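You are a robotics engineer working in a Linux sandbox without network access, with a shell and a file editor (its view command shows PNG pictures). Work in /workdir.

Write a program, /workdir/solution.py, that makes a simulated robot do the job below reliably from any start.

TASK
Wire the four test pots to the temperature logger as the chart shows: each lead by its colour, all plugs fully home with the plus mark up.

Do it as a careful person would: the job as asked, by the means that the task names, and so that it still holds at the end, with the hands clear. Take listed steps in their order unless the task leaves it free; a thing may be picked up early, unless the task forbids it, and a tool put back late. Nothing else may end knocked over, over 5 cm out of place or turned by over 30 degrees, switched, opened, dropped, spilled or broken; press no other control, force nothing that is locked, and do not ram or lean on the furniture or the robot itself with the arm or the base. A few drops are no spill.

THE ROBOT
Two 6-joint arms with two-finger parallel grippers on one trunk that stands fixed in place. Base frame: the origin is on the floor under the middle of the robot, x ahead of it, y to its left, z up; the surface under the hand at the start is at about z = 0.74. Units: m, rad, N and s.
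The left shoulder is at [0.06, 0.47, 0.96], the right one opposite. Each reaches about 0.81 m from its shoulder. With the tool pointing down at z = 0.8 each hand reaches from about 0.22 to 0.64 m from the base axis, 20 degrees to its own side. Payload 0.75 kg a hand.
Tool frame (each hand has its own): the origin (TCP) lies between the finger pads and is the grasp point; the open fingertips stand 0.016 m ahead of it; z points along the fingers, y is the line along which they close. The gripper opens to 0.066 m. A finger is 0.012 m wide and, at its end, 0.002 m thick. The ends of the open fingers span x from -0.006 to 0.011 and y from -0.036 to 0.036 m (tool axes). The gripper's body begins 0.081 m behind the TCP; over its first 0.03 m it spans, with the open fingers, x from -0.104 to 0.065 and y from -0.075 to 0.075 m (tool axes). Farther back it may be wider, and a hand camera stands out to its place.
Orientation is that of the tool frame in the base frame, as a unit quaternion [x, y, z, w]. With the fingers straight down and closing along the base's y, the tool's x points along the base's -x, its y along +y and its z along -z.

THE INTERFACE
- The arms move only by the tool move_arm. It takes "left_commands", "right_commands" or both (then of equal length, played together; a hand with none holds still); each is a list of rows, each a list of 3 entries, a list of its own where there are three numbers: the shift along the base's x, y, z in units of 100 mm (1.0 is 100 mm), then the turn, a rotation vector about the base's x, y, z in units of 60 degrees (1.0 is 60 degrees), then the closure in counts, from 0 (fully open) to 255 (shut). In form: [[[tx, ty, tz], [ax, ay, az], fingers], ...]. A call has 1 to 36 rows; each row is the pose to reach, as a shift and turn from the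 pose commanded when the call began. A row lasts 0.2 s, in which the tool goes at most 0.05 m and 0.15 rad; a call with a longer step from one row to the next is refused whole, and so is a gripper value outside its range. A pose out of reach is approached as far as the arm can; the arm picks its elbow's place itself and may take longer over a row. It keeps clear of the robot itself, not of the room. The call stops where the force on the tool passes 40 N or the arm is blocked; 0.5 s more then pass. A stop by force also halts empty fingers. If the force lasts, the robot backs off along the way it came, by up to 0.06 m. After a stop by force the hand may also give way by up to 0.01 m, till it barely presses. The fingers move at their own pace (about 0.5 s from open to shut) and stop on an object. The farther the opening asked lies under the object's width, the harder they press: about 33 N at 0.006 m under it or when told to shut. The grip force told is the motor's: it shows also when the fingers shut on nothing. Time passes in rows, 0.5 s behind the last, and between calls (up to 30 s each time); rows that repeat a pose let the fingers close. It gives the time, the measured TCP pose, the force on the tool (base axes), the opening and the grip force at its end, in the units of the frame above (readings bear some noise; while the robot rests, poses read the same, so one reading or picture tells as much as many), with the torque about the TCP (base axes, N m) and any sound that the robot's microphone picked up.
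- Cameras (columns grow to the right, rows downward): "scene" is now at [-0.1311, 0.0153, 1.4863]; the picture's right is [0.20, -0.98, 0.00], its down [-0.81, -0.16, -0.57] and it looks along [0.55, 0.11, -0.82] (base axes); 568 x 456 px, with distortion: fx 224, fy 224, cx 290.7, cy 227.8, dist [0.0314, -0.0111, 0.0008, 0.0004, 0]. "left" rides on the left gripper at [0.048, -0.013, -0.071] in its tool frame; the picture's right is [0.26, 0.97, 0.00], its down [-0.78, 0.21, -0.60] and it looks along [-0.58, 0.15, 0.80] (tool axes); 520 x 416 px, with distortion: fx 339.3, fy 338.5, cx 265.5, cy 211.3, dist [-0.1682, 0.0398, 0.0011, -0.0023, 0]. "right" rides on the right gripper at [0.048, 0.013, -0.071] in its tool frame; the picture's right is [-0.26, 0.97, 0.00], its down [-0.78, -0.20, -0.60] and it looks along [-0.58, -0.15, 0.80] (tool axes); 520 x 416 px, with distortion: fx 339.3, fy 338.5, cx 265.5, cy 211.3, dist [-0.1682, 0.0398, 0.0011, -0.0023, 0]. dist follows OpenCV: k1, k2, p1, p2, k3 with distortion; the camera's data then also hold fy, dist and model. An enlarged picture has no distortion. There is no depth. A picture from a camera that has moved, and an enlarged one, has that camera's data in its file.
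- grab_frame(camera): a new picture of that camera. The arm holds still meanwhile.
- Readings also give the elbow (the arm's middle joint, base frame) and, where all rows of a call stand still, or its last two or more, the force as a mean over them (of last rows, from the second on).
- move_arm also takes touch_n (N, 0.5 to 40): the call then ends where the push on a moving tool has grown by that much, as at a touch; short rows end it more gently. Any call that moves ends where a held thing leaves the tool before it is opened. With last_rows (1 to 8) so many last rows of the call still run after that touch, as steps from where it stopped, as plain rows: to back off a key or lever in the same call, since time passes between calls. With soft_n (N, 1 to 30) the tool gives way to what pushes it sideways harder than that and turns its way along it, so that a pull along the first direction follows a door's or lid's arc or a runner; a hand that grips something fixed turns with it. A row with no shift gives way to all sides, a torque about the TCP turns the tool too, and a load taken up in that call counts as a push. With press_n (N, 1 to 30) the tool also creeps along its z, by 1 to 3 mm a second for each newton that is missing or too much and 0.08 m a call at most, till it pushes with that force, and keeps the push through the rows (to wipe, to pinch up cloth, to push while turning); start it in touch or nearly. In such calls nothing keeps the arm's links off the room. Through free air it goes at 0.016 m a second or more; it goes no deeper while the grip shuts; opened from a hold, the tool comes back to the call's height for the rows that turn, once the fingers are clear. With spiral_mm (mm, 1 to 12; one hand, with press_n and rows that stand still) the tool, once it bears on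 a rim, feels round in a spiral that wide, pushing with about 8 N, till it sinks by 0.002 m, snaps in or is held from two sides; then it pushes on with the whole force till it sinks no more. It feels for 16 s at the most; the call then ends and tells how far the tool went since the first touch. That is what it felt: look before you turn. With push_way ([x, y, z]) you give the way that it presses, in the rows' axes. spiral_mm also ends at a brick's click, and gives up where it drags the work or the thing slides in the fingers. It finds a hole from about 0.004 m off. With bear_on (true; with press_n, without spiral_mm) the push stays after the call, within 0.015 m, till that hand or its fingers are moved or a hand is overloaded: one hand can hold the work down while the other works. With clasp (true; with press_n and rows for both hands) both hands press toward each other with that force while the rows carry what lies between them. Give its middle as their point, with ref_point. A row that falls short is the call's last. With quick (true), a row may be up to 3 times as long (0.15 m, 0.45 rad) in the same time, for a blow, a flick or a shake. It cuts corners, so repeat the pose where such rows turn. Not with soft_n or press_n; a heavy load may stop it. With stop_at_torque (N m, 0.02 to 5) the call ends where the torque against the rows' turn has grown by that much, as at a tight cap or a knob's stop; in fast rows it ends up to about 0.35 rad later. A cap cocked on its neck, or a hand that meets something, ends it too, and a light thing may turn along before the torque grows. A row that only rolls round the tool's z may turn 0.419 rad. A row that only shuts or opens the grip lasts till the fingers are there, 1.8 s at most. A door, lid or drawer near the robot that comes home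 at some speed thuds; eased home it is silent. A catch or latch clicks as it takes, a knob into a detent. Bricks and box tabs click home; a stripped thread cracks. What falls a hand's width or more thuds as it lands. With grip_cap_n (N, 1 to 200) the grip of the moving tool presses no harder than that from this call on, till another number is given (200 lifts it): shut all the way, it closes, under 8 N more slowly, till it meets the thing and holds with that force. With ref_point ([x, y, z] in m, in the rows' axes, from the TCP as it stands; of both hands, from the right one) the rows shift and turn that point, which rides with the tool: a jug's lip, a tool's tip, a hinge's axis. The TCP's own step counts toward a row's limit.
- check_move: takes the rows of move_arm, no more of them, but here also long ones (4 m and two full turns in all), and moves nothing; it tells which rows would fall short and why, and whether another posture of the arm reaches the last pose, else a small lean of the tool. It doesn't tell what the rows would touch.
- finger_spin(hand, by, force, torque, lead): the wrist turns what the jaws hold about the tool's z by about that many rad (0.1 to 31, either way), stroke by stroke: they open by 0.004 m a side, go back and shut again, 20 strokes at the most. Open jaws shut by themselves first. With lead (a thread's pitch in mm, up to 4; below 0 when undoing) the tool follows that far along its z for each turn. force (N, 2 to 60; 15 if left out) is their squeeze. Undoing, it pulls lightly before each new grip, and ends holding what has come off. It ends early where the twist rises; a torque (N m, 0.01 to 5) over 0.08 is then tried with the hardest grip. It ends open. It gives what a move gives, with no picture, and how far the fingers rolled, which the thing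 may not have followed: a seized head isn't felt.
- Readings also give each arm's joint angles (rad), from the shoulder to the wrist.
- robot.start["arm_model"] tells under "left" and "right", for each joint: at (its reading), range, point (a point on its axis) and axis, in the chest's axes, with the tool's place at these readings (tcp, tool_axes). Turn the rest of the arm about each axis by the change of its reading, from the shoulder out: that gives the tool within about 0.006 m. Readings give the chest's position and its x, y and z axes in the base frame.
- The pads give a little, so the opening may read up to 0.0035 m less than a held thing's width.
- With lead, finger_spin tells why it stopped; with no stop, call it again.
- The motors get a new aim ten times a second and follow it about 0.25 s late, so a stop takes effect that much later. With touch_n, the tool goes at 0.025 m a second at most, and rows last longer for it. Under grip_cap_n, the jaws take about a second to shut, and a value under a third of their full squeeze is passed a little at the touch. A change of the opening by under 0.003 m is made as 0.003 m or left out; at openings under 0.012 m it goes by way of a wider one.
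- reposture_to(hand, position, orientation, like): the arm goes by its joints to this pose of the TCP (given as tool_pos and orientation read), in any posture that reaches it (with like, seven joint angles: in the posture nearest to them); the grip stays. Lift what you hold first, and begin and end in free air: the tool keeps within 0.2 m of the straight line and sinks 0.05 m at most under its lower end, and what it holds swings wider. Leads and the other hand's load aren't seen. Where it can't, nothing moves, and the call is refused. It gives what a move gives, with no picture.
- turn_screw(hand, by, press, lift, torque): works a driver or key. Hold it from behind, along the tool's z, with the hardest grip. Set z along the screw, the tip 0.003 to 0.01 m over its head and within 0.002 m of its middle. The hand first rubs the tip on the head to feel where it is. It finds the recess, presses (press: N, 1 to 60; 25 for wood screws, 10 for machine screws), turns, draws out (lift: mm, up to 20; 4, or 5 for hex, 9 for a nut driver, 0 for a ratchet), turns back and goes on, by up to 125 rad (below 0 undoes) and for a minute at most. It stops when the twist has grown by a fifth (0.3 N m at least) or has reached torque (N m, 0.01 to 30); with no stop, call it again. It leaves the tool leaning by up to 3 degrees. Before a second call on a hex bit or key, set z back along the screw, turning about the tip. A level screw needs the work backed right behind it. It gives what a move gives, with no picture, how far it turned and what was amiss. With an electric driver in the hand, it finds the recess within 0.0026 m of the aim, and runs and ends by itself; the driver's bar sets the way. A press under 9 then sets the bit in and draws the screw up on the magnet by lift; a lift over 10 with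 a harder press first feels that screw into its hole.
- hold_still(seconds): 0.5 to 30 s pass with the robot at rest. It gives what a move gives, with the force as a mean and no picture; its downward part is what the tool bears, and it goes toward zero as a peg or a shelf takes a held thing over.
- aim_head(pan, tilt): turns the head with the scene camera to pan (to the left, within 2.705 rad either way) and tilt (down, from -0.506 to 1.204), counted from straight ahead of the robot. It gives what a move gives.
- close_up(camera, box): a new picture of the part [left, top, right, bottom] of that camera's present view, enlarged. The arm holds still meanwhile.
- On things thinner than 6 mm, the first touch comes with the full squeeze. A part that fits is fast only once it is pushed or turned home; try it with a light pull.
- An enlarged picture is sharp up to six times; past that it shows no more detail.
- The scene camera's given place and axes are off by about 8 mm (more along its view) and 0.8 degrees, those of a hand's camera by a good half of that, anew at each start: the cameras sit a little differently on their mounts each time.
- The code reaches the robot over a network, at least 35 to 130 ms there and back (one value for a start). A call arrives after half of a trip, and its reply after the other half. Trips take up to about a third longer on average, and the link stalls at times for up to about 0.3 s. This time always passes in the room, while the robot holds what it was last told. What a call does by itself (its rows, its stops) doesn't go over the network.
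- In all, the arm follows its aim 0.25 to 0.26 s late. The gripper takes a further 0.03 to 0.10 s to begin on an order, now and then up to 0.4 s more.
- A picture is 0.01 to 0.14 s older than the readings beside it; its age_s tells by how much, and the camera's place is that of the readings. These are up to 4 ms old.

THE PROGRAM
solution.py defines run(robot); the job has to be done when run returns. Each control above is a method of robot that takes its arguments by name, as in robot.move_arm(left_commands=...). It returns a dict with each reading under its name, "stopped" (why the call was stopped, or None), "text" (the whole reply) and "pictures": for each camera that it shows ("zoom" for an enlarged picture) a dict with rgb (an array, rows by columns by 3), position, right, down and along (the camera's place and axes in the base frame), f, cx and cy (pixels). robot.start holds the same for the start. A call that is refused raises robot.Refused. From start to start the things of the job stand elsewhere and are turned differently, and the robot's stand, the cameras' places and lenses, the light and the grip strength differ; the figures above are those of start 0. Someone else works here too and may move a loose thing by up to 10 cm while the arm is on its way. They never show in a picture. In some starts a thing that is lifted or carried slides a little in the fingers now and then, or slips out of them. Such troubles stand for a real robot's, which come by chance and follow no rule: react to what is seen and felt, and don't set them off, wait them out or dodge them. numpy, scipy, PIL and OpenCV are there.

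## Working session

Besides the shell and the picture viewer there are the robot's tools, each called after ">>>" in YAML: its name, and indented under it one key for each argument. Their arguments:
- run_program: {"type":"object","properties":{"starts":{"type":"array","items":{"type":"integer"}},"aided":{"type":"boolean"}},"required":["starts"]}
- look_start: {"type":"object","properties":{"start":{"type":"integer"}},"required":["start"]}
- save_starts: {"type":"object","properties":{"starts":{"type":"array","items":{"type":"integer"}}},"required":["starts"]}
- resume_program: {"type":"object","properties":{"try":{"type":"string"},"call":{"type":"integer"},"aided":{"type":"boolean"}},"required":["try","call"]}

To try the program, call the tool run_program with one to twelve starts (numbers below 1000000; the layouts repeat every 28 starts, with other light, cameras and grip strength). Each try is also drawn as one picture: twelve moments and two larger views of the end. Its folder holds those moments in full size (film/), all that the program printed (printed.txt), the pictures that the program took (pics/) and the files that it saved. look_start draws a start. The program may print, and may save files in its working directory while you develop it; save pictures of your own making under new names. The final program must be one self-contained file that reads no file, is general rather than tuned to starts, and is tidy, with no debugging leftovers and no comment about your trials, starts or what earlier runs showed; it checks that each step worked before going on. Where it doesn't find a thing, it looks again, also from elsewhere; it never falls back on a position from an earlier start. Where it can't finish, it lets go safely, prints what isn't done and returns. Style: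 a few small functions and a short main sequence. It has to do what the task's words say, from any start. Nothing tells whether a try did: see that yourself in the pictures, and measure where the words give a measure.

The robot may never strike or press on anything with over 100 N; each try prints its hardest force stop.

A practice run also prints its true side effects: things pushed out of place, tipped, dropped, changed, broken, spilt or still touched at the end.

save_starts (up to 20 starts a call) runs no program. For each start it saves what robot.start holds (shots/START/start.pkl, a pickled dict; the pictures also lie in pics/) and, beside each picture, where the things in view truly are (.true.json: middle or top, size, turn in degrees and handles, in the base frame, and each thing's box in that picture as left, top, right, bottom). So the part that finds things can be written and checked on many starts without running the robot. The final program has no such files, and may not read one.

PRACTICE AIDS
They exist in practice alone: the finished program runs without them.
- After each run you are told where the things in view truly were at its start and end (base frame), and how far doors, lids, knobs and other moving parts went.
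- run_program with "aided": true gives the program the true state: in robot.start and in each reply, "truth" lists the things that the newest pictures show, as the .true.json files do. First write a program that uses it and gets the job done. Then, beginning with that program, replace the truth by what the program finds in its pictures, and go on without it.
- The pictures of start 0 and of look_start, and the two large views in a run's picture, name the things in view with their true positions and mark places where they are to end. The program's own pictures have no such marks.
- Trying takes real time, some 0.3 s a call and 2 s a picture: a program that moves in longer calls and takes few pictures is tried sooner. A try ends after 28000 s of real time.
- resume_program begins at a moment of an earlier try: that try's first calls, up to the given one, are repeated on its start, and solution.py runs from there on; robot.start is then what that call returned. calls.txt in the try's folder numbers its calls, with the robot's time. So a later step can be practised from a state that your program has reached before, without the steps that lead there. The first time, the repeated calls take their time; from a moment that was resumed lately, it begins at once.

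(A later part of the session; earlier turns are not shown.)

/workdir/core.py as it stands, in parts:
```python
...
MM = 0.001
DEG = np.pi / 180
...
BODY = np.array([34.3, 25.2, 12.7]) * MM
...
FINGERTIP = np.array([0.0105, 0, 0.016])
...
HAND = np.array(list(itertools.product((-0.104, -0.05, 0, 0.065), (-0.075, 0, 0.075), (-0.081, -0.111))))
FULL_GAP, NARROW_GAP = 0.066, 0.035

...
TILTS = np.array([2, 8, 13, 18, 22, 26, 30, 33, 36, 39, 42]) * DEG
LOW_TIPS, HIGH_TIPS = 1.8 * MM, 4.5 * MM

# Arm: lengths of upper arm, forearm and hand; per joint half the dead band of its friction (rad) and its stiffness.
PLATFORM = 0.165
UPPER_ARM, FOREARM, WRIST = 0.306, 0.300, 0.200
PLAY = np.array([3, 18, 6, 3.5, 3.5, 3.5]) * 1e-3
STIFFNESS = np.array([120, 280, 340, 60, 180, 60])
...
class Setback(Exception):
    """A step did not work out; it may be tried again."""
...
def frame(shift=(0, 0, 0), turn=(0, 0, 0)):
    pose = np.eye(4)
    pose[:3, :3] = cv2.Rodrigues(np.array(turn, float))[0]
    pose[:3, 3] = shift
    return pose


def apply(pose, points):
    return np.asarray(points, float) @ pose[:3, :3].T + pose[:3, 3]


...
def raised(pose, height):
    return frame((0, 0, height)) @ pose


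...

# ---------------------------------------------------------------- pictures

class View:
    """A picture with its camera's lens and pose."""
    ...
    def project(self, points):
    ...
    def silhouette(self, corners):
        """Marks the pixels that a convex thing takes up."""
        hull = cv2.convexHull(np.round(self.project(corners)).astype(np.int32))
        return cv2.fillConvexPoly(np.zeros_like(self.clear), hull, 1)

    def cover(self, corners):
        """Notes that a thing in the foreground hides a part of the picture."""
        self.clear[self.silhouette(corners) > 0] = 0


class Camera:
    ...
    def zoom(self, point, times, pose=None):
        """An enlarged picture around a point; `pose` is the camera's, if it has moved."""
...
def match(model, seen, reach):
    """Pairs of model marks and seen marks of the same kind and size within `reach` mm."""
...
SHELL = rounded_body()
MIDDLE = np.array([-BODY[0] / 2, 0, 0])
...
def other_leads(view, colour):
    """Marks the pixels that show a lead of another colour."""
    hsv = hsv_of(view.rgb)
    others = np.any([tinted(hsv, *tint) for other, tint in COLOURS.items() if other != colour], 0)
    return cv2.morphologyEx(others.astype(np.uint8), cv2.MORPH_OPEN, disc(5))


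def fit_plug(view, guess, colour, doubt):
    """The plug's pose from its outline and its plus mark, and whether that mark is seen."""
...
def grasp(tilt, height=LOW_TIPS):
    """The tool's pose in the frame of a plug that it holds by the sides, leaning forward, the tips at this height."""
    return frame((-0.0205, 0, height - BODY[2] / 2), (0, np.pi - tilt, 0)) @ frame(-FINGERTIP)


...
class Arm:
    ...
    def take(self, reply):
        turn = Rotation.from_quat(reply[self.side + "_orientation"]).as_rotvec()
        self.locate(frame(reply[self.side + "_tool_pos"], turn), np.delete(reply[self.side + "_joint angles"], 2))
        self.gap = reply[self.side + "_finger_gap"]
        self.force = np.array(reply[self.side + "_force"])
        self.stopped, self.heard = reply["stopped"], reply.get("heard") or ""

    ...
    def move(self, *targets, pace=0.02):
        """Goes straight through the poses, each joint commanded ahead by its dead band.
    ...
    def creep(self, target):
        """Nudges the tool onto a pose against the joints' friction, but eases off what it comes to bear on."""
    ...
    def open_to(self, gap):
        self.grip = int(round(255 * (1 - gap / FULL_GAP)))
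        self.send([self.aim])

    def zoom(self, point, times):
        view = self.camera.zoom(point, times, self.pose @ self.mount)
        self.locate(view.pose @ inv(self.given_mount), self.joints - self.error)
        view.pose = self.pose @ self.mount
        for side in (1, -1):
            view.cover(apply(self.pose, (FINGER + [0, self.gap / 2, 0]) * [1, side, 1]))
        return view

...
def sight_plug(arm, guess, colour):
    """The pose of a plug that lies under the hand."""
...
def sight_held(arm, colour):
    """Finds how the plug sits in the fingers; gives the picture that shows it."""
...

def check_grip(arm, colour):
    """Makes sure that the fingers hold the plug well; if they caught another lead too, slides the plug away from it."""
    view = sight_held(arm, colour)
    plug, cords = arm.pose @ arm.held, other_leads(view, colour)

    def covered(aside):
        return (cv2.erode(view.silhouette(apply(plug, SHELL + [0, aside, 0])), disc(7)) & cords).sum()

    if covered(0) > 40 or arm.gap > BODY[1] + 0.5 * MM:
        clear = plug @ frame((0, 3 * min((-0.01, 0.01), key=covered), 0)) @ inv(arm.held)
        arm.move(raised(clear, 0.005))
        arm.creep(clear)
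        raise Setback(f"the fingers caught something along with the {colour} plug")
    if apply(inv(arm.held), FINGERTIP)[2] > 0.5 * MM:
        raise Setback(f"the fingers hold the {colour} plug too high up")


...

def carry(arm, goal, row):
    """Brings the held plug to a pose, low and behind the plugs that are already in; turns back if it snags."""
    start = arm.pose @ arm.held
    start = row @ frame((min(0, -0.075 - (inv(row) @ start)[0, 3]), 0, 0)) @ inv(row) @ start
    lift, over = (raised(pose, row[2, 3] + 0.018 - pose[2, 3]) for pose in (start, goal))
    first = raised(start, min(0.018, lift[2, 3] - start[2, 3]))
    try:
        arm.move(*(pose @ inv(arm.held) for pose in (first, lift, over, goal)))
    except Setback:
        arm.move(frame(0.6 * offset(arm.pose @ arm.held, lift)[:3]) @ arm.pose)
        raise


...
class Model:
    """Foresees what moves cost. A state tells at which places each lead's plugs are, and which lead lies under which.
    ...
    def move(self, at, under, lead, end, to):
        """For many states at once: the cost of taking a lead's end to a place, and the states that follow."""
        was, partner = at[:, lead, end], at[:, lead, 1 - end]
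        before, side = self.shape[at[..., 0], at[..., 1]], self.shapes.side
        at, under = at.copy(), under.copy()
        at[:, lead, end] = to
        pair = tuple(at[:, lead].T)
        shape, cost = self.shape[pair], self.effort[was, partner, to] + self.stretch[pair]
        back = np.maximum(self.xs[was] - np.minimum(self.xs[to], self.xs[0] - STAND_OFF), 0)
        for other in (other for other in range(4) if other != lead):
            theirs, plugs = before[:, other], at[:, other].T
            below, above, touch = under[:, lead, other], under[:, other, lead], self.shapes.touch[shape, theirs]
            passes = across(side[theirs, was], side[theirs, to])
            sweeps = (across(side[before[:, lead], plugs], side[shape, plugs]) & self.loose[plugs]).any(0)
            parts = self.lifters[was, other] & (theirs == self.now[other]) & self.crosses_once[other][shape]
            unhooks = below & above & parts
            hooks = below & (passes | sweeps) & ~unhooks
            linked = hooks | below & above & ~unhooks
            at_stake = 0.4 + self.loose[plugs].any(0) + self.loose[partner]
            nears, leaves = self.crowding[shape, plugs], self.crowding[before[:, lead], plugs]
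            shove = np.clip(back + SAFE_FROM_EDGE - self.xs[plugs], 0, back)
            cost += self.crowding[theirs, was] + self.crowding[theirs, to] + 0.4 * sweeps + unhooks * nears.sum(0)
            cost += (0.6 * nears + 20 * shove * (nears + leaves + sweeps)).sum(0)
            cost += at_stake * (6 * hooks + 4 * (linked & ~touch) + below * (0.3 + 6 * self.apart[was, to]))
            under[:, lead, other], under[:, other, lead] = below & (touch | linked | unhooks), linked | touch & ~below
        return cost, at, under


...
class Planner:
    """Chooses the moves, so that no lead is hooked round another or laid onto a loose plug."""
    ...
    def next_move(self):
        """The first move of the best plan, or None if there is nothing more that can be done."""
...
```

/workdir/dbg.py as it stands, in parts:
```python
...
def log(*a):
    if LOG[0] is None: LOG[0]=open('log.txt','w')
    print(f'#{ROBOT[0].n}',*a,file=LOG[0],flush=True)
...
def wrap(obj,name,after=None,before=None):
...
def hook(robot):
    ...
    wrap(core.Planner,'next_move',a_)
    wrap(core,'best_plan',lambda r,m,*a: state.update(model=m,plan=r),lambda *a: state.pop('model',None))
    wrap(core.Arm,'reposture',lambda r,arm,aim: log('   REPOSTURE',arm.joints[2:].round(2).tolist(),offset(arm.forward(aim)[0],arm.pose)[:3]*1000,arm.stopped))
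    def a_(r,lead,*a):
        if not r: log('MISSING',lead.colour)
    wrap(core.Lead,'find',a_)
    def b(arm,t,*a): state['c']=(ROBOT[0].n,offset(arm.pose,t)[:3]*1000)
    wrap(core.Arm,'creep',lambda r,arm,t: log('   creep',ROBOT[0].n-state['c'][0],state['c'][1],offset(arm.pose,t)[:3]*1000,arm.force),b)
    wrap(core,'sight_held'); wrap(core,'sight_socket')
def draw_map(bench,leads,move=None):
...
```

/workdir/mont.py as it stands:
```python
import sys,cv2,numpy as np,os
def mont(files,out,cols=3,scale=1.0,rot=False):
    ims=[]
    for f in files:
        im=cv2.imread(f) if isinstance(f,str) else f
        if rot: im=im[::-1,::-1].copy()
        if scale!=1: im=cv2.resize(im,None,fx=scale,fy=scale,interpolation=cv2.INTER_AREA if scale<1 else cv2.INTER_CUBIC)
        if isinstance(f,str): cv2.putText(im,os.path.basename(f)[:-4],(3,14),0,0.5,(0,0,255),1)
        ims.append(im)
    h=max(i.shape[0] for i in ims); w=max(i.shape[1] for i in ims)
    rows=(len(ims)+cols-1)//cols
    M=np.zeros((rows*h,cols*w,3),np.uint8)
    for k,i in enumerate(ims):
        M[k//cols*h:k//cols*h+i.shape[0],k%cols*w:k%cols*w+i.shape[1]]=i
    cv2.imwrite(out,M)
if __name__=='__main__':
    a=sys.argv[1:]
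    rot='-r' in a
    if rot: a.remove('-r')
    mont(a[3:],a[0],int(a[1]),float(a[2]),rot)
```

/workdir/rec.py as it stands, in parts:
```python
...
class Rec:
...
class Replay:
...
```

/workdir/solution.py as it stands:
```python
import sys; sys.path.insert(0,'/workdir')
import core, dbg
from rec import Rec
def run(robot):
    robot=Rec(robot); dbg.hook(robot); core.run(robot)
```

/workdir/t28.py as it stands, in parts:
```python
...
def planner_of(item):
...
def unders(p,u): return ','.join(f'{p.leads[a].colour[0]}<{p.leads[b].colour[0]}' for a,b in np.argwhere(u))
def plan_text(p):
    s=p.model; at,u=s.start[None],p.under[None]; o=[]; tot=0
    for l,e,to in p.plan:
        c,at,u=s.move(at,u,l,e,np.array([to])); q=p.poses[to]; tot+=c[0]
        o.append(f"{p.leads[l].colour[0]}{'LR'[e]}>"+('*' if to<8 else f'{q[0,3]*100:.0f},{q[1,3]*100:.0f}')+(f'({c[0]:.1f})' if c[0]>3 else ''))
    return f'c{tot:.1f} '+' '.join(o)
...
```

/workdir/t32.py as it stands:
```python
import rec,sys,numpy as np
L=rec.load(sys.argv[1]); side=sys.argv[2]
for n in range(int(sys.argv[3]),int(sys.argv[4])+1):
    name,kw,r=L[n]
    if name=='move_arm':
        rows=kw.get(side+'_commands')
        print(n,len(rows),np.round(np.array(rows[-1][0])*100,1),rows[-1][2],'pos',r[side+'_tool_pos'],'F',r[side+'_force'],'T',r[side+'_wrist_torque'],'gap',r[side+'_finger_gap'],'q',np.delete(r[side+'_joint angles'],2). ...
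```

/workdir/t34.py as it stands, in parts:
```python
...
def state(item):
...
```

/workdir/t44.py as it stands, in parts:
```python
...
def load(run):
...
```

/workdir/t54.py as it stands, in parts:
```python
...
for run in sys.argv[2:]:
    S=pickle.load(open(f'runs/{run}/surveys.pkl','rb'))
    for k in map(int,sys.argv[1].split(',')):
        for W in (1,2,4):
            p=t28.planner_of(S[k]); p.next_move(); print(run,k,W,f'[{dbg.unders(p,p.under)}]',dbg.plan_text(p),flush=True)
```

```bash
cd /workdir && python - <<'E'
import pickle
S=pickle.load(open('set.pkl','rb')); print(len(S),[s[0] for s in S][:60])
E
cat > t55.py <<'E'
import sys,pickle,core,t28,dbg,numpy as np,inspect,textwrap,time
bp=core.best_plan
def best(m,*a):
    r=bp(m,*a); dbg.state.update(model=m,plan=r); return r
core.best_plan=best
src=textwrap.dedent(inspect.getsource(core.Model.move))
def variant(K):
    s=src.replace('(0.6 * nears + 20',f'((0.6 + {K} * sweeps) * nears + 20'); assert s!=src
    ns={}; exec(s,core.__dict__,ns); core.Model.move=ns['move']
for run in sys.argv[3:]:
    S=pickle.load(open(f'runs/{run}/surveys.pkl','rb'))
    for k in map(int,sys.argv[1].split(',')):
        for K in map(float,sys.argv[2].split(',')):
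            variant(K); p=t28.planner_of(S[k]); p.next_move(); print(run,k,K,f'[{dbg.unders(p,p.under)}]',dbg.plan_text(p),flush=True)
E
time python t55.py 0,1 0,2,5 036_start447 036_start363 2>&1 | cut -c1-220
```

```text
131 ['L0', 'L1', 'L2', 'L3', 'L4', 'L5', 'L6', 'L7', 'L8', 'L9', 'L10', 'L11', 'L12', 'L13', 'L14', 'L15', 'L16', 'L17', 'L18', 'L19', 'L20', 'L21', 'L22', 'L23', 'L24', 'L25', 'L26', 'L27', 'start40#20', 'start40#53', 'start40#133', 'start40#185', 'start40#217', 'start40#236', 'start40#255', 'start40#317', 'start40#350', 'start40#361', 'start40#380', 'start40#399', 'start40#408', 'start40#417', 'start40#426', 'start40#435', 'start50#20', 'start50#53', 'start50#89', 'start50#108', 'start50#127', 'start50#159', 'start50#192', 'start50#211', 'start50#253', 'start50#295', 'start50#314', 'start50#333', 'start50#352', 'start50#395', 'start50#428', 'start30#20']
036_start447 0 0.0 [y<o,p<y] c32.3 oL>35,52 yR>*(5.1) oL>35,40 gL>30,-6 pL>* yL>* pR>*(4.3) gR>35,-12 gL>35,16 gR>* gL>* oR>30,6 oL>30,14 oR>* oL>*
036_start447 0 2.0 [y<o,p<y] c37.8 yR>35,-4(6.1) yR>*(3.1) pL>* gL>30,-6 gR>35,-12 yL>*(6.7) pR>*(4.3) gL>35,16 gR>* gL>* oR>30,6 oL>30,14 oR>* oL>*
036_start447 0 5.0 [y<o,p<y] c44.7 yR>35,-4(6.1) yR>*(3.1) pL>* gL>30,-6 gR>35,-12 yL>39,6 gL>*(4.1) gR>35,20 pR>39,-2(4.5) yL>* pR>* gR>*(4.2) oR>30,6 oL>30,14 oR>* oL>*
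036_start447 1 0.0 [p<y] c31.0 yR>*(5.0) pL>* gL>30,-6 gR>35,-12 yL>* pR>*(4.0) oL>39,38 gL>35,16 gR>* gL>* oR>30,6 oL>30,14 oR>* oL>*
036_start447 1 2.0 [p<y] c33.1 oR>35,44 gL>35,-4 gR>39,-10 yL>*(3.6) yR>44,20 pL>* yR>* gL>* gR>* pR>*(4.8) oR>30,22 oL>35,32 oR>30,2 oL>30,10 oR>* oL>*
036_start447 1 5.0 [p<y] c33.3 oR>35,44 gL>35,-4 gR>39,-10 yL>*(3.6) yR>44,20 pL>* yR>* gL>* gR>* pR>*(4.8) oR>30,22 oL>35,32 oR>30,2 oL>30,10 oR>* oL>*
036_start363 0 0.0 [y<o,p<y] c30.7 oL>41,54 gL>32,-6 yR>*(4.7) pL>* gR>36,-12 yL>* pR>*(4.4) oL>36,40 gL>36,16 gR>* gL>* oR>36,4 oL>32,10 oR>* oL>*
036_start363 0 2.0 [y<o,p<y] c31.3 gL>32,-6 gR>36,-12 yR>36,8(4.0) pR>36,-0 oR>32,34 yL>*(3.6) yR>45,20 pL>* pR>* yR>* gL>36,16 gR>* gL>* oR>36,4 oL>32,10 oR>* oL>*
036_start363 0 5.0 [y<o,p<y] c31.3 gL>32,-6 gR>36,-12 yR>36,8(4.0) pR>36,-0 oR>32,34 yL>*(3.6) yR>45,20 pL>* pR>* yR>* gL>36,16 gR>* gL>* oR>36,4 oL>32,10 oR>* oL>*
036_start363 1 0.0 [p<y] c29.8 yR>*(4.8) pL>* gL>32,-6 gR>36,-12 oL>36,40 yL>* pR>*(4.4) gL>36,16 gR>* gL>* oR>36,4 oL>32,10 oR>* oL>*
036_start363 1 2.0 [p<y] c33.3 oR>36,44 oL>41,50 gL>41,-14 gR>45,-20 gL>32,-2 gR>45,-8 yL>*(3.8) yR>45,24 pL>* pR>36,4 gR>32,-14 pR>* yR>* oR>32,30 oL>36,36 gL>36,20 gR>* gL>* oR>36,4 oL>32,10 oR>* oL>*
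036_start363 1 5.0 [p<y] c33.3 oR>36,44 oL>41,50 gL>41,-14 gR>45,-20 gL>32,-2 gR>45,-8 yL>*(3.8) yR>45,24 pL>* pR>36,4 gR>32,-14 pR>* yR>* oR>32,30 oL>36,36 gL>36,20 gR>* gL>* oR>36,4 oL>32,10 oR>* oL>*
real	3m34.850s
user	3m31.548s
sys	0m3.587s
```

```bash
cd /workdir && cat > t56.py <<'E'
import glob,re,cv2,mont,sys
fs=[];tot=0
for f in sorted(glob.glob('runs/0[23]*/log.txt')):
    run=f.split('/')[1]
    if run[:3] in('034','035'): continue
    L=open(f).read().split('\n')
    for i,l in enumerate(L):
        if ' pick ' in l and 'tip' in l: tot+=1
        if ' pick ' in l and 'tip 4.5' in l:
            n=[int(re.match(r'#(\d+)',x)[1]) for x in L[i+1:i+4] if '   plug ' in x]
            res=[x for x in L[i+1:i+9] if 'held' in x or 'FAILED' in x][:1]
            if n:
                p=f'runs/{run}/ov/{n[0]:03d}plug.jpg'; im=cv2.imread(p)
                if im is None: continue
                cv2.putText(im,f'{run} {n[0]} '+('ok' if res and 'FAILED' not in res[0] else 'FAIL'),(3,24),0,0.9,(0,0,255),2); fs.append(im)
print(tot,len(fs)); mont.mont(fs[-30:],'v/a.png',6,0.5)
E
python t56.py
```

```text
1075 19
```

View /workdir/v/a.png

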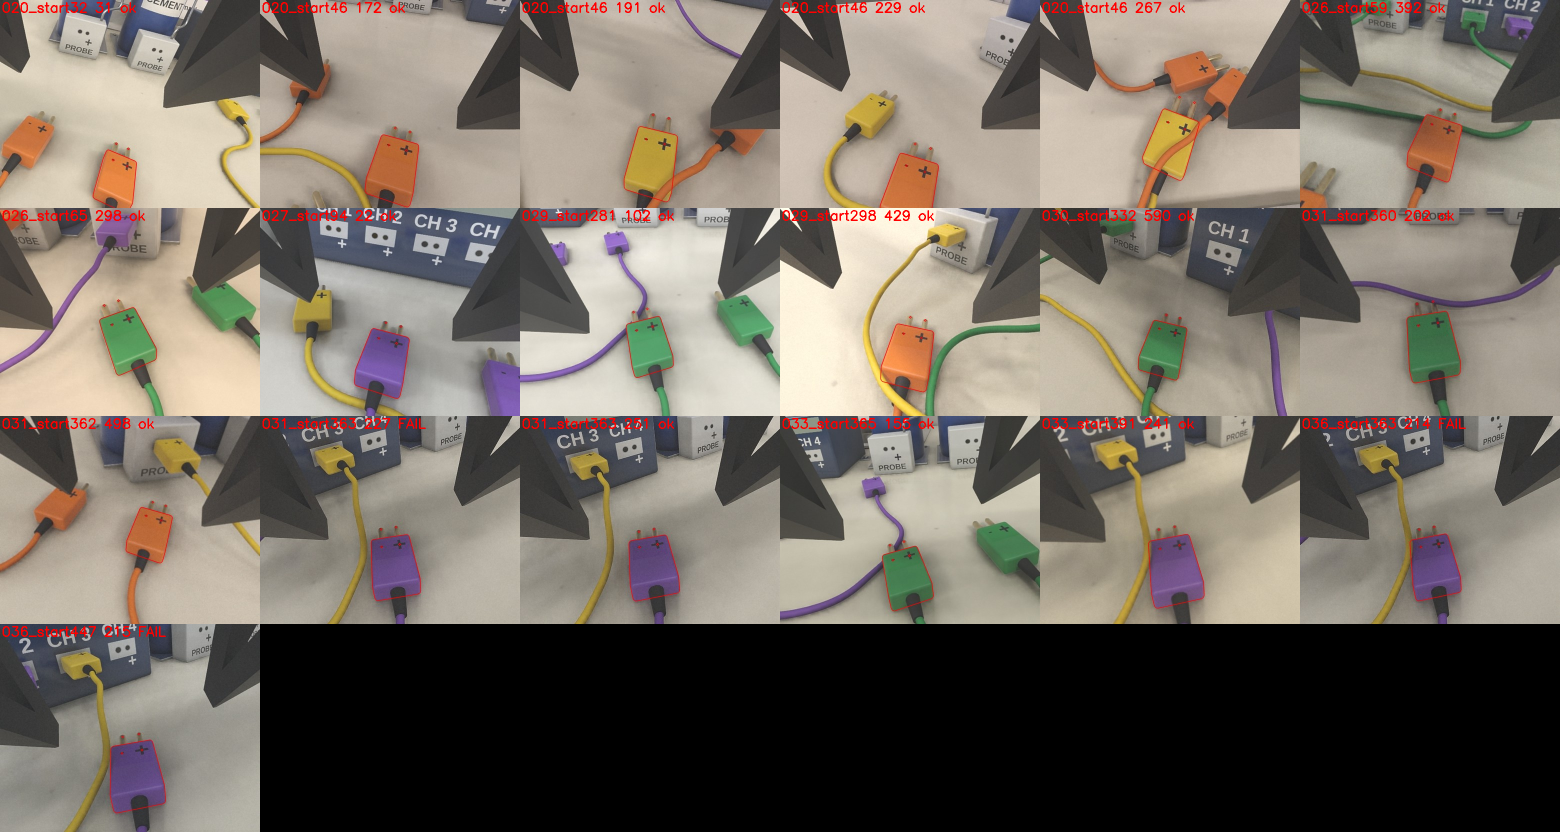

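```bash
cd /workdir && cat > t57.py <<'E'
import glob,re,cv2,mont,sys,rec,pickle,core
from core import *
out=[]
for f in sorted(glob.glob('runs/0[23]*/log.txt')):
    run=f.split('/')[1]
    if run[:3] not in('029','031','033','036'): continue
    L=open(f).read().split('\n'); R=rec.load(run)
    for i,l in enumerate(L):
        m=re.search(r' pick (\w+) (\w+) (\d+) tip ([\d.]+)',l)
        if not m: continue
        side,colour,tilt,tip=m[1],m[2],int(m[3]),float(m[4])
        n=[int(re.match(r'#(\d+)',x)[1]) for x in L[i+1:i+4] if '   plug ' in x]
        if len(n)<3: continue
        res=[x for x in L[i+1:i+9] if 'held' in x or 'FAILED' in x][:1]
        view=View(R[n[2]][2]['pictures']['zoom']); r=R[n[2]-1][2]
        tool=frame(r[side+'_tool_pos'],Rotation.from_quat(r[side+'_orientation']).as_rotvec())
        guess=tool@inv(grasp(tilt*DEG,tip*MM))@frame((0,0,-0.02))
        try: p,plus=fit_plug(view,guess,colour,(8,8,8,3,3,6))
        except Setback: plus=False
        if not plus: print('nofit',run,n); continue
        cords=other_leads(view,colour)
        lane=np.array(list(itertools.product((-26,-8),(12.6,18.5),(0,7))))*MM
        c=[((view.silhouette(apply(p,lane*[1,s,1]))&cords).sum()/view.silhouette(apply(p,lane*[1,s,1])).sum()) for s in (1,-1)]
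        if max(c)>0 or tip>4:
            print(run,n[2],tip,np.round(c,2),'FAIL' if not res or 'FAILED' in res[0] else '',flush=True)
            im=view.rgb.copy()
            for s in (1,-1): cv2.polylines(im,[cv2.convexHull(np.round(view.project(apply(p,lane*[1,s,1]))).astype(np.int32))],True,(255,0,0),2)
            im=im[::-1,::-1,::-1].copy(); cv2.putText(im,f'{run} {max(c):.2f}',(3,24),0,0.9,(0,0,255),2); out.append(im)
mont.mont(out[-30:],'v/a.png',6,0.5)
E
time python t57.py
```

```text
nofit 029_start280 [22, 24, 27]
nofit 029_start280 [42, 44, 47]
nofit 029_start280 [128, 130, 133]
nofit 029_start280 [168, 170, 173]
nofit 029_start280 [188, 190, 193]
nofit 029_start280 [229, 231, 234]
nofit 029_start280 [269, 271, 274]
nofit 029_start280 [329, 331, 334]
nofit 029_start280 [392, 394, 397]
nofit 029_start280 [432, 434, 437]
nofit 029_start281 [22, 24, 27]
029_start281 107 4.5 [0.13 0.  ] 
nofit 029_start281 [367, 369, 372]
nofit 029_start281 [408, 410, 413]
nofit 029_start287 [83, 85, 88]
nofit 029_start287 [103, 105, 108]
nofit 029_start287 [123, 125, 128]
nofit 029_start287 [184, 186, 189]
nofit 029_start287 [224, 226, 229]
nofit 029_start287 [303, 305, 308]
nofit 029_start287 [427, 429, 432]
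nofit 029_start287 [447, 449, 452]
nofit 029_start291 [82, 84, 87]
nofit 029_start296 [22, 24, 27]
nofit 029_start296 [449, 451, 454]
nofit 029_start298 [205, 207, 210]
nofit 029_start298 [225, 227, 230]
029_start298 434 4.5 [0.01 0.44] 
nofit 029_start301 [187, 189, 192]
nofit 029_start301 [207, 209, 212]
nofit 029_start301 [311, 313, 316]
nofit 029_start301 [411, 413, 416]
nofit 029_start301 [452, 454, 457]
nofit 029_start304 [22, 24, 27]
nofit 029_start304 [84, 86, 89]
nofit 029_start304 [104, 106, 109]
nofit 029_start304 [166, 168, 171]
nofit 029_start304 [207, 209, 212]
nofit 029_start304 [248, 250, 253]
nofit 029_start304 [268, 270, 273]
nofit 029_start304 [288, 290, 293]
nofit 029_start304 [305, 307, 310]
nofit 029_start304 [322, 324, 327]
nofit 029_start304 [339, 341, 344]
nofit 029_start304 [370, 372, 375]
nofit 029_start304 [390, 392, 395]
nofit 029_start304 [410, 412, 415]
nofit 029_start304 [430, 432, 435]
nofit 029_start304 [450, 452, 455]
nofit 029_start304 [490, 492, 495]
nofit 029_start304 [531, 533, 536]
nofit 029_start304 [551, 553, 556]
nofit 029_start304 [571, 573, 576]
nofit 029_start304 [670, 672, 675]
nofit 029_start305 [222, 224, 227]
029_start307 67 1.0 [0.   0.11] 
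nofit 029_start307 [200, 202, 205]
nofit 031_start350 [480, 482, 485]
nofit 031_start354 [57, 59, 62]
nofit 031_start354 [158, 160, 163]
nofit 031_start354 [413, 415, 418]
nofit 031_start355 [28, 30, 33]
nofit 031_start355 [55, 57, 60]
nofit 031_start355 [124, 126, 129]
nofit 031_start355 [168, 170, 173]
nofit 031_start355 [339, 341, 344]
nofit 031_start355 [532, 534, 537]
031_start360 207 4.5 [0. 0.] 
031_start362 503 4.5 [0. 0.] 
nofit 031_start362 [524, 526, 529]
031_start363 232 4.5 [0.34 0.  ] FAIL
031_start363 256 4.5 [0. 0.] 
033_start365 160 4.5 [0.11 0.  ] 
nofit 033_start366 [274, 276, 279]
nofit 033_start366 [410, 412, 415]
nofit 033_start366 [438, 440, 443]
nofit 033_start366 [553, 555, 558]
nofit 033_start366 [580, 582, 585]
nofit 033_start381 [221, 223, 226]
nofit 033_start381 [580, 582, 585]
nofit 033_start390 [311, 313, 316]
033_start391 246 4.5 [0.51 0.  ] 
036_start363 219 4.5 [0.5 0. ] FAIL
nofit 036_start419 [28, 30, 33]
nofit 036_start419 [301, 303, 306]
036_start447 220 4.5 [0.44 0.  ] FAIL
real	1m4.183s
user	1m2.739s
sys	0m2.284s
```

View /workdir/v/a.png

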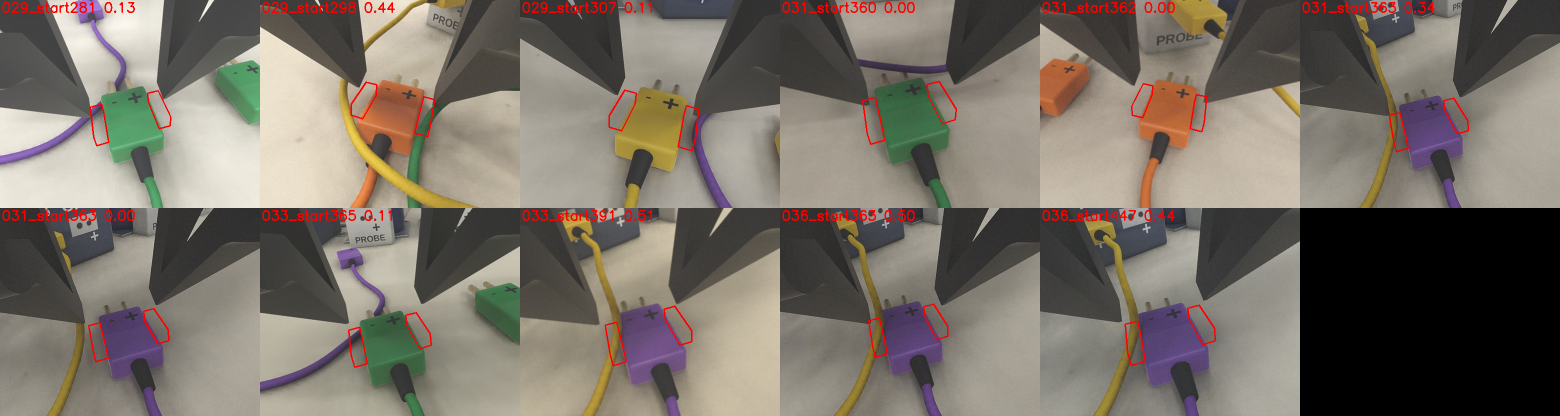

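```bash
cd /workdir && python - <<'E'
s=open('core.py').read()
old=s[s.index('def check_grip(arm, colour):'):s.index('def carry(arm, goal, row):')]
new='''def flanked(arm, plug, colour):
    """Whether another lead lies against a side of the plug, while there is room for the fingers behind it."""
    view = arm.zoom(apply(plug, MIDDLE), 1.4)
    beside, behind = (max(view.share(other_leads(view, colour), apply(plug, lane * [1, side, 1])) for side in (1, -1))
                      for lane in (LANE, LANE - [RUN_UP, (NARROW_GAP - BOOT_GAP) / 2, 0]))
    return beside > max(0.2, 2 * behind)


def lower(arm, target):
    arm.move(raised(target, 0.014))
    for height in (0.012, 0):
        arm.creep(raised(target, height))


def check_grip(arm, colour):
    """Makes sure that the fingers hold the plug low enough, and no other lead along with it."""
    view = sight_held(arm, colour)
    if view.share(other_leads(view, colour), apply(arm.pose @ arm.held, SHELL)) > 0.01:
        raise Setback(f"the fingers caught another lead along with the {colour} plug")
    if apply(inv(arm.held), FINGERTIP)[2] > 0.5 * MM:
        raise Setback(f"the fingers hold the {colour} plug too high up")


def pick(arm, plug, colour, tilt, hemmed_in):
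    """Takes a plug by its sides. If a lead lies against one, the fingers come from behind and edge in between."""
    hold = grasp(tilt, HIGH_TIPS if hemmed_in else LOW_TIPS)
    arm.move(plug @ frame((-0.01, 0, 0.05)) @ hold, pace=0.03)
    for height in (0.032, 0.02):
        plug = sight_plug(arm, plug, colour)
        arm.move(raised(plug, height) @ hold)
    arm.open_to(NARROW_GAP)
    plug = sight_plug(arm, plug, colour)
    if hemmed_in and flanked(arm, plug, colour):
        arm.open_to(BOOT_GAP)
        lower(arm, plug @ frame((-RUN_UP, 0, 0)) @ hold)
        arm.open_to(NARROW_GAP)
        arm.move(plug @ hold, pace=0.005)
        arm.creep(plug @ hold)
    else:
        lower(arm, plug @ hold)
    with contextlib.suppress(Setback):
        arm.open_to(0)
    if abs(arm.gap - BODY[1] + MM) > 1.5 * MM:
        raise Setback(f"the fingers did not close on the {colour} plug's sides")
    arm.held = inv(hold) @ frame((hold @ inv(arm.pose) @ plug)[:3, 3] * [1, 0, 1])
    check_grip(arm, colour)


'''
s=s.replace(old,new)
s=s.replace('FULL_GAP, NARROW_GAP = 0.066, 0.035','FULL_GAP, NARROW_GAP, BOOT_GAP = 0.066, 0.035, 0.022')
s=s.replace('''LOW_TIPS, HIGH_TIPS = 1.8 * MM, 4.5 * MM
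''','''LOW_TIPS, HIGH_TIPS = 1.8 * MM, 4.5 * MM

# The room that a finger needs beside a plug, and how much farther back it comes down if that room is taken.
LANE = np.array(list(itertools.product((-26, -8), (12.6, 18.5), (0, 7)))) * MM
RUN_UP = 0.032
''')
s=s.replace('''    def cover(self, corners):''','''    def share(self, mask, corners):
        """Which share of a convex thing's pixels is marked."""
        return cv2.mean(mask, self.silhouette(corners))[0]

    def cover(self, corners):''')
s=s.replace('''        self.grip = int(round(255 * (1 - gap / FULL_GAP)))''','''        self.grip = int(round(255 * max(1 - gap / FULL_GAP, 0)))''')
open('core.py','w').write(s)
E
cat > res.py <<'E'
import sys; sys.path.insert(0,'/workdir')
import core, dbg, rec, json
from rec import Rec
class Resume:
    def __init__(s,run,n,robot):
        s.p=rec.Replay(run); s.N=n; s.r=robot; s.start=s.p.start; s.Refused=robot.Refused
    def __getattr__(s,name):
        return lambda **kw: getattr(s.p if s.p.n<s.N else s.r,name)(**kw)
def run(robot):
    t=robot.start['time_s']
    for run_,n,moves in json.load(open('/workdir/res.json')):
        L=rec.load(run_)
        if abs(L[n][2]['time_s']-t)<0.3: break
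    else: print('no match',t); return
    del L
    robot=Rec(Resume(run_,n,robot)); dbg.hook(robot)
    nm=core.Planner.next_move; left=[moves]
    def next_move(p):
        r=nm(p)
        if robot.n>=n:
            left[0]-=1
            if left[0]<0: return None
        return r
    core.Planner.next_move=next_move
    core.run(robot)
E
echo '[["036_start447",213,1],["036_start363",212,1]]' > res.json; cp res.py solution.py
python - <<'E'
import sys; sys.path.insert(0,'/workdir')
import os; os.chdir('/workdir')
s=open('dbg.py').read()
if 'flanked' not in s:
    s=s.replace("    wrap(core,'sight_held');","    wrap(core,'flanked',lambda r,*a: log('   flanked',r))\n    wrap(core,'sight_held');")
    open('dbg.py','w').write(s)
E
cat t52.py | head -30
```

```text
import sys,glob,pickle,cv2,numpy as np,core
from core import *
np.set_printoptions(precision=1,suppress=True,linewidth=200)
def items(kind):
    for f in sorted(glob.glob('fits/*.pkl')):
        for n,k,v,a,r,cur in pickle.load(open(f,'rb')):
            if n!=kind: continue
            w=View.__new__(View); w.__dict__.update(v); w.rgb=cv2.imdecode(v['rgb'],1); w.clear=cv2.imdecode(v['clear'],0)
            yield f[5:-4],k,w,a,r,cur
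if __name__=='__main__':
  kind=sys.argv[1]; D=[]; ch=[]
  for run,k,w,a,r,cur in items(kind):
    try: q=getattr(core,kind)(w,*a)
    except Setback: q=None
    if kind=='fit_plug':
        if (r and r[1])!=(q and q[1]): print(run,k,'plus',r and r[1],q and q[1])
        r,q=r and r[0],q and q[0]
    if r is None or q is None:
        if r is not q: ch.append(f"{run[-3:]}#{k}:{'gain' if r is None else 'LOSS'}")
        continue
    d=offset(np.eye(4),inv(r)@q)*[1000,1000,1000,57,57,57]; D.append(d)
    if abs(d[:3]).max()>(0.6 if kind=='fit_holes' else 0.8): print(run,k,d)
  print(*ch); D=np.array(D); print(len(D),np.percentile(abs(D),[50,90,99],axis=0).round(2).tolist())
```

>>> resume_program:
  try: "036_start447"
  call: 213

```text
start 447: the program crashed; ended at 318 s after 0 calls; force stops 0; side effects: none; picture: runs/037_start447/film.png
truly, at the start (base frame, m): yellow lead middle [0.279, 0.213, 0.742]; yellow plug middle [0.387, 0.189, 0.746], turned -121.0 degrees; yellow plug middle [0.351, 0.129, 0.746], turned -121.0 degrees; green lead middle [0.326, -0.31, 0.742]; green plug middle [0.436, -0.291, 0.746], turned -99.0 degrees; green plug middle [0.426, -0.361, 0.746], turned -99.0 degrees; orange lead middle [0.235, 0.335, 0.74]; orange plug middle [0.331, 0.393, 0.746], turned -77.0 degrees; orange plug middle [0.345, 0.324, 0.747], turned -74.0 degrees; purple lead middle [0.333, 0.086, 0.742]; purple plug middle [0.442, 0.062, 0.746], turned -121.0 degrees; purple plug middle [0.406, 0.002, 0.746], turned -121.0 degrees
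truly, at the end (base frame, m): yellow lead middle [0.419, 0.171, 0.754]; yellow plug middle [0.512, 0.34, 0.78], turned -90.0 degrees; yellow plug middle [0.512, 0.005, 0.78], turned -90.0 degrees; green lead middle [0.252, -0.188, 0.742]; green plug middle [0.302, -0.053, 0.746], turned -55.0 degrees; green plug middle [0.397, -0.329, 0.746], turned -150.0 degrees; orange lead middle [0.231, 0.426, 0.738]; orange plug middle [0.341, 0.514, 0.746], turned -76.0 degrees; orange plug middle [0.344, 0.327, 0.746], turned -105.0 degrees; purple lead middle [0.362, 0.072, 0.749]; purple plug middle [0.512, 0.055, 0.78], turned -91.0 degrees; purple plug middle [0.411, 0.014, 0.746], turned -115.0 degrees
Traceback (most recent call last):
  File "solution.py", line 13, in run
    if abs(L[n][2]['time_s']-t)<0.3: break
           ~~~~~~~^^^^^^^^^^
KeyError: 'time_s'
```

```bash
cd /workdir && python - <<'E'
s=open('res.py').read()
a=s.index("    t=robot.start['time_s']"); b=s.index("    robot=Rec(Resume")
s=s[:a]+"    run_,n,moves=json.load(open('/workdir/res.json'))\n"+s[b:]
open('res.py','w').write(s)
E
echo '["036_start447",213,1]' > res.json; cp res.py solution.py
cat > t58.py <<'E'
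import glob,re,cv2,sys,rec,core
from core import *
vals=[]
for f in sorted(glob.glob('runs/0[23]*/log.txt')):
    run=f.split('/')[1]
    if run[:3] not in('029','031','033','036'): continue
    L=open(f).read().split('\n'); R=rec.load(run)
    for i,l in enumerate(L):
        m=re.search(r'#(\d+)  pick (\w+) (\w+) (\d+) tip ([\d.]+)',l)
        if not m: continue
        side,colour,tilt,tip=m[2],m[3],int(m[4]),float(m[5])
        k=next((k for k in range(int(m[1]),min(int(m[1])+25,len(R)-1)) if R[k][0]=='move_arm' and R[k][1].get(side+'_commands',[[0,0,0]])[-1][2]==255),None)
        if k is None or R[k+1][0]!='close_up': continue
        view=View(R[k+1][2]['pictures']['zoom']); r=R[k][2]
        tool=frame(r[side+'_tool_pos'],Rotation.from_quat(r[side+'_orientation']).as_rotvec())
        try: p,plus=fit_plug(view,tool@inv(grasp(tilt*DEG,tip*MM)),colour,(6,6,6,2,5,2))
        except Setback: continue
        if not plus: continue
        v=view.share(other_leads(view,colour),apply(p,SHELL)); vals.append(v)
        if v>0.0005: print(run,k+1,round(v,4),r[side+'_finger_gap'])
print(len(vals))
E
python t58.py
```

```text
029_start298 438 0.0163 0.0239
033_start391 253 0.0102 0.0249
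036_start363 225 0.0151 0.0246
036_start447 227 0.0101 0.0244
542
```

>>> resume_program:
  try: "036_start447"
  call: 213

```text
start 447: the program ran to its end; ended at 406 s after 55 calls; force stops 0; side effects: none; picture: runs/038_start447/film.png
truly, at the start (base frame, m): yellow lead middle [0.279, 0.213, 0.742]; yellow plug middle [0.387, 0.189, 0.746], turned -121.0 degrees; yellow plug middle [0.351, 0.129, 0.746], turned -121.0 degrees; green lead middle [0.326, -0.31, 0.742]; green plug middle [0.436, -0.291, 0.746], turned -99.0 degrees; green plug middle [0.426, -0.361, 0.746], turned -99.0 degrees; orange lead middle [0.235, 0.335, 0.74]; orange plug middle [0.331, 0.393, 0.746], turned -77.0 degrees; orange plug middle [0.345, 0.324, 0.747], turned -74.0 degrees; purple lead middle [0.333, 0.086, 0.742]; purple plug middle [0.442, 0.062, 0.746], turned -121.0 degrees; purple plug middle [0.406, 0.002, 0.746], turned -121.0 degrees
truly, at the end (base frame, m): yellow lead middle [0.425, 0.167, 0.757]; yellow plug middle [0.512, 0.34, 0.78], turned -90.0 degrees; yellow plug middle [0.512, 0.005, 0.78], turned -90.0 degrees; green lead middle [0.252, -0.188, 0.742]; green plug middle [0.302, -0.053, 0.746], turned -55.0 degrees; green plug middle [0.397, -0.329, 0.746], turned -150.0 degrees; orange lead middle [0.231, 0.426, 0.738]; orange plug middle [0.341, 0.514, 0.746], turned -76.0 degrees; orange plug middle [0.344, 0.327, 0.746], turned -105.0 degrees; purple lead middle [0.42, -0.11, 0.754]; purple plug middle [0.512, 0.055, 0.78], turned -91.0 degrees; purple plug middle [0.512, -0.28, 0.78], turned -90.0 degrees
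not done: no plug is home in CH 1, CH 4, pot 2, pot 3
```

```bash
cd /workdir && sed -n '/^#213 MOVE/,/plug_in/p' runs/038_start447/log.txt | cut -c1-150; python t32.py 038_start447 right 220 236 | cut -c1-150; R=runs/038_start447/ov; python mont.py v/a.png 4 0.75 $(ls $R/2[2-4]*plug.jpg | head -4); sed -i 's/> 0.01:\n        raise Setback(f"the fingers caught/X/' core.py; python - <<'E'
s=open('/workdir/core.py').read()
s=s.replace("apply(arm.pose @ arm.held, SHELL)) > 0.01:","apply(arm.pose @ arm.held, SHELL)) > 0.004:")
open('/workdir/core.py','w').write(s)
E
echo '["036_start363",212,1]' > res.json
```

```text
#213 MOVE purple pot 4 from [422.   8.] -20 to socket hemmed
#213  pick right purple 30 tip 4.5
#215    plug [-0.9 -2.7 -0.3] -5 q [0.76, -0.56, 1.34]
#217    plug [-0.1 -0.1 -0.3] 0 q [0.64, -0.53, 1.39]
#220    plug [-0.5  0.2  0.4] 0 q [0.66, -0.54, 1.36]
#221    flanked True
#227    creep 4 [ 0.9 -1.9 -3.3] [0.  0.9 0.4] [ -7.4 -14.8   1.4]
#231    creep 4 [  0.    0.9 -11.6] [-0.3 -0.   2.1] [2.6 8.1 3.4]
#237    creep 4 [ 0.7 -1.5  2.2] [1.  0.7 2.2] [-0.3  7.6  0.8]
#239   held [ 0.5 -0.3  2.7] [-0.3 -0.2 -0.5] gap 0.0241
#239  plug_in pot 4
222 1 [0. 0. 0.] 170 pos [0.4098, 0.011, 0.7777] F [-9.2, -16.5, 1.7] T [0.22, -0.08, 0.08] gap 0.0218 q [1.105, 1.159, 0.654, -0.511, 1.372, 1.564] N
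223 4 [-33.   19.6  -0.9] 170 pos [0.379, 0.03, 0.7763] F [-6.3, -16.9, 2.5] T [0.14, -0.11, 0.13] gap 0.0218 q [1.162, 1.183, 0.611, -0.501, 1.41, 1.
224 1 [ 0.8 -1.9 -3.2] 170 pos [0.3785, 0.0293, 0.7731] F [0.6, 0.2, 2.5] T [-0.14, 0.02, -0.12] gap 0.0218 q [1.164, 1.183, 0.621, -0.501, 1.401, 1.6
225 1 [ 1.3 -1.2 -0. ] 170 pos [0.3785, 0.0293, 0.772] F [3.5, 6.7, 1.9] T [-0.18, 0.04, -0.12] gap 0.0218 q [1.162, 1.183, 0.625, -0.501, 1.4, 1.607]
226 1 [ 1.3 -1.2  1.1] 170 pos [0.3783, 0.0263, 0.7675] F [4.0, 11.4, -0.2] T [-0.14, 0.07, -0.09] gap 0.0218 q [1.161, 1.183, 0.641, -0.501, 1.391, 1
227 1 [1.5 1.8 5.6] 170 pos [0.3798, 0.0272, 0.7727] F [-7.4, -14.8, 1.4] T [0.19, -0.06, 0.1] gap 0.0218 q [1.159, 1.183, 0.621, -0.501, 1.407, 1.599
228 1 [ 0.   0.6 -8. ] 170 pos [0.3808, 0.0286, 0.7719] F [-8.6, -19.5, 3.6] T [-0.13, -0.03, -0.02] gap 0.0218 q [1.159, 1.192, 0.607, -0.501, 1.407,
229 1 [-0.7 -0.4 -7.9] 170 pos [0.3813, 0.0298, 0.7668] F [-1.6, -2.7, 3.1] T [-0.15, 0.07, -0.06] gap 0.0218 q [1.159, 1.201, 0.607, -0.501, 1.393, 1
230 1 [-1.4 -1.8 -5.7] 170 pos [0.3803, 0.028, 0.759] F [2.1, 7.3, 4.2] T [-0.11, 0.12, -0.11] gap 0.0218 q [1.159, 1.201, 0.634, -0.501, 1.37, 1.62] 
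231 1 [-0.5 -0.   2.1] 170 pos [0.3802, 0.028, 0.759] F [2.6, 8.1, 3.4] T [0.13, 0.04, 0.0] gap 0.0218 q [1.159, 1.201, 0.635, -0.503, 1.37, 1.621] No
232 1 [0. 0. 0.] 120 pos [0.3791, 0.0256, 0.7591] F [2.6, 12.4, 8.7] T [-0.1, 0.09, -0.05] gap 0.0337 q [1.161, 1.194, 0.649, -0.506, 1.372, 1.623] No
233 9 [ 31.7 -12.8   1.4] 120 pos [0.408, 0.0157, 0.7588] F [3.0, 9.4, 2.5] T [-0.1, 0.09, -0.1] gap 0.0348 q [1.108, 1.197, 0.642, -0.51, 1.337, 1.58
234 1 [ 0.7 -1.5  2.2] 120 pos [0.4081, 0.0156, 0.7588] F [6.2, 20.1, 4.4] T [0.01, 0.08, -0.07] gap 0.0348 q [1.11, 1.196, 0.646, -0.513, 1.335, 1.58
235 1 [ 0.6 -1.4  2.2] 120 pos [0.408, 0.0152, 0.7588] F [9.5, 22.2, 1.9] T [0.06, 0.08, -0.09] gap 0.0352 q [1.11, 1.187, 0.663, -0.515, 1.323, 1.581
236 1 [ 0.7 -1.   2.2] 120 pos [0.4076, 0.014, 0.7589] F [8.2, 21.9, 0.6] T [0.01, 0.05, -0.07] gap 0.0355 q [1.108, 1.182, 0.674, -0.515, 1.319, 1.58
```

View /workdir/v/a.png

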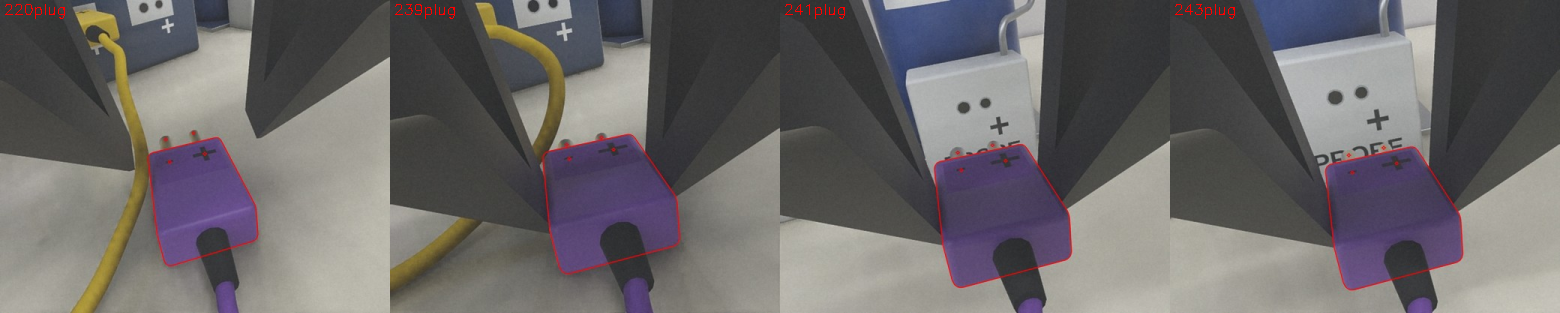

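>>> resume_program:
  try: "036_start363"
  call: 212

```text
start 363: the program ran to its end; ended at 401 s after 28 calls; force stops 0; side effects: none; picture: runs/039_start363/film.png
truly, at the start (base frame, m): yellow lead middle [0.279, 0.213, 0.742]; yellow plug middle [0.387, 0.189, 0.746], turned -121.0 degrees; yellow plug middle [0.351, 0.129, 0.746], turned -121.0 degrees; green lead middle [0.326, -0.31, 0.742]; green plug middle [0.436, -0.291, 0.746], turned -99.0 degrees; green plug middle [0.426, -0.361, 0.746], turned -99.0 degrees; orange lead middle [0.235, 0.335, 0.74]; orange plug middle [0.331, 0.393, 0.746], turned -77.0 degrees; orange plug middle [0.345, 0.324, 0.747], turned -74.0 degrees; purple lead middle [0.333, 0.086, 0.742]; purple plug middle [0.442, 0.062, 0.746], turned -121.0 degrees; purple plug middle [0.406, 0.002, 0.746], turned -121.0 degrees
truly, at the end (base frame, m): yellow lead middle [0.423, 0.171, 0.755]; yellow plug middle [0.512, 0.34, 0.78], turned -91.0 degrees; yellow plug middle [0.512, 0.005, 0.78], turned -90.0 degrees; green lead middle [0.257, -0.207, 0.742]; green plug middle [0.304, -0.072, 0.746], turned -52.0 degrees; green plug middle [0.407, -0.342, 0.746], turned -146.0 degrees; orange lead middle [0.255, 0.437, 0.742]; orange plug middle [0.384, 0.518, 0.746], turned -75.0 degrees; orange plug middle [0.345, 0.329, 0.746], turned -112.0 degrees; purple lead middle [0.365, 0.071, 0.749]; purple plug middle [0.512, 0.055, 0.78], turned -90.0 degrees; purple plug middle [0.416, 0.011, 0.746], turned -114.0 degrees
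trying again: the fingers caught another lead along with the purple plug
not done: no plug is home in CH 1, CH 4, pot 2, pot 3, pot 4
```

```bash
cd /workdir && sed -n '/^#212 MOVE/,/plug_in/p' runs/039_start363/log.txt | cut -c1-150; R=runs/039_start363/ov; python mont.py v/a.png 3 1 $(ls $R/2[1-4]*plug.jpg | tail -2) $(ls $R/*map.jpg | tail -1)
```

```text
#212 MOVE purple pot 4 from [432.  26.] -20 to socket hemmed
#212  pick right purple 26 tip 4.5
#214    plug [-2.  -2.3 -1.1] -5 q [0.76, -0.48, 1.33]
#216    plug [-0.4  0.3 -0. ] 0 q [0.68, -0.46, 1.36]
#219    plug [-0.  -0.   0.3] 0 q [0.68, -0.47, 1.32]
#220    flanked True
#224    creep 2 [2.5 4.1 2.3] [ 0.5 -0.8 -0.1] [ -8.4 -19.6   2.9]
#226    creep 2 [  0.5  -0.8 -12.1] [ 1.  -0.9 -0.6] [0.4 3.3 3.6]
#231    creep 3 [-0.1 -3.1  1.5] [-0.3  0.4  1. ] [ 5.4 10.  -6.9]
#233 pick FAILED the fingers caught another lead along with the purple plug
#240 PLAN [p<y] n11 c21.5 pR>*(7.0) gR>36,-12 gL>32,2 gL>36,16 gR>* gL>* oL>36,40 oR>36,4 oL>32,10 oR>* oL>*
#240 MOVE purple pot 4 from [436.  22.] -20 to socket hemmed
```

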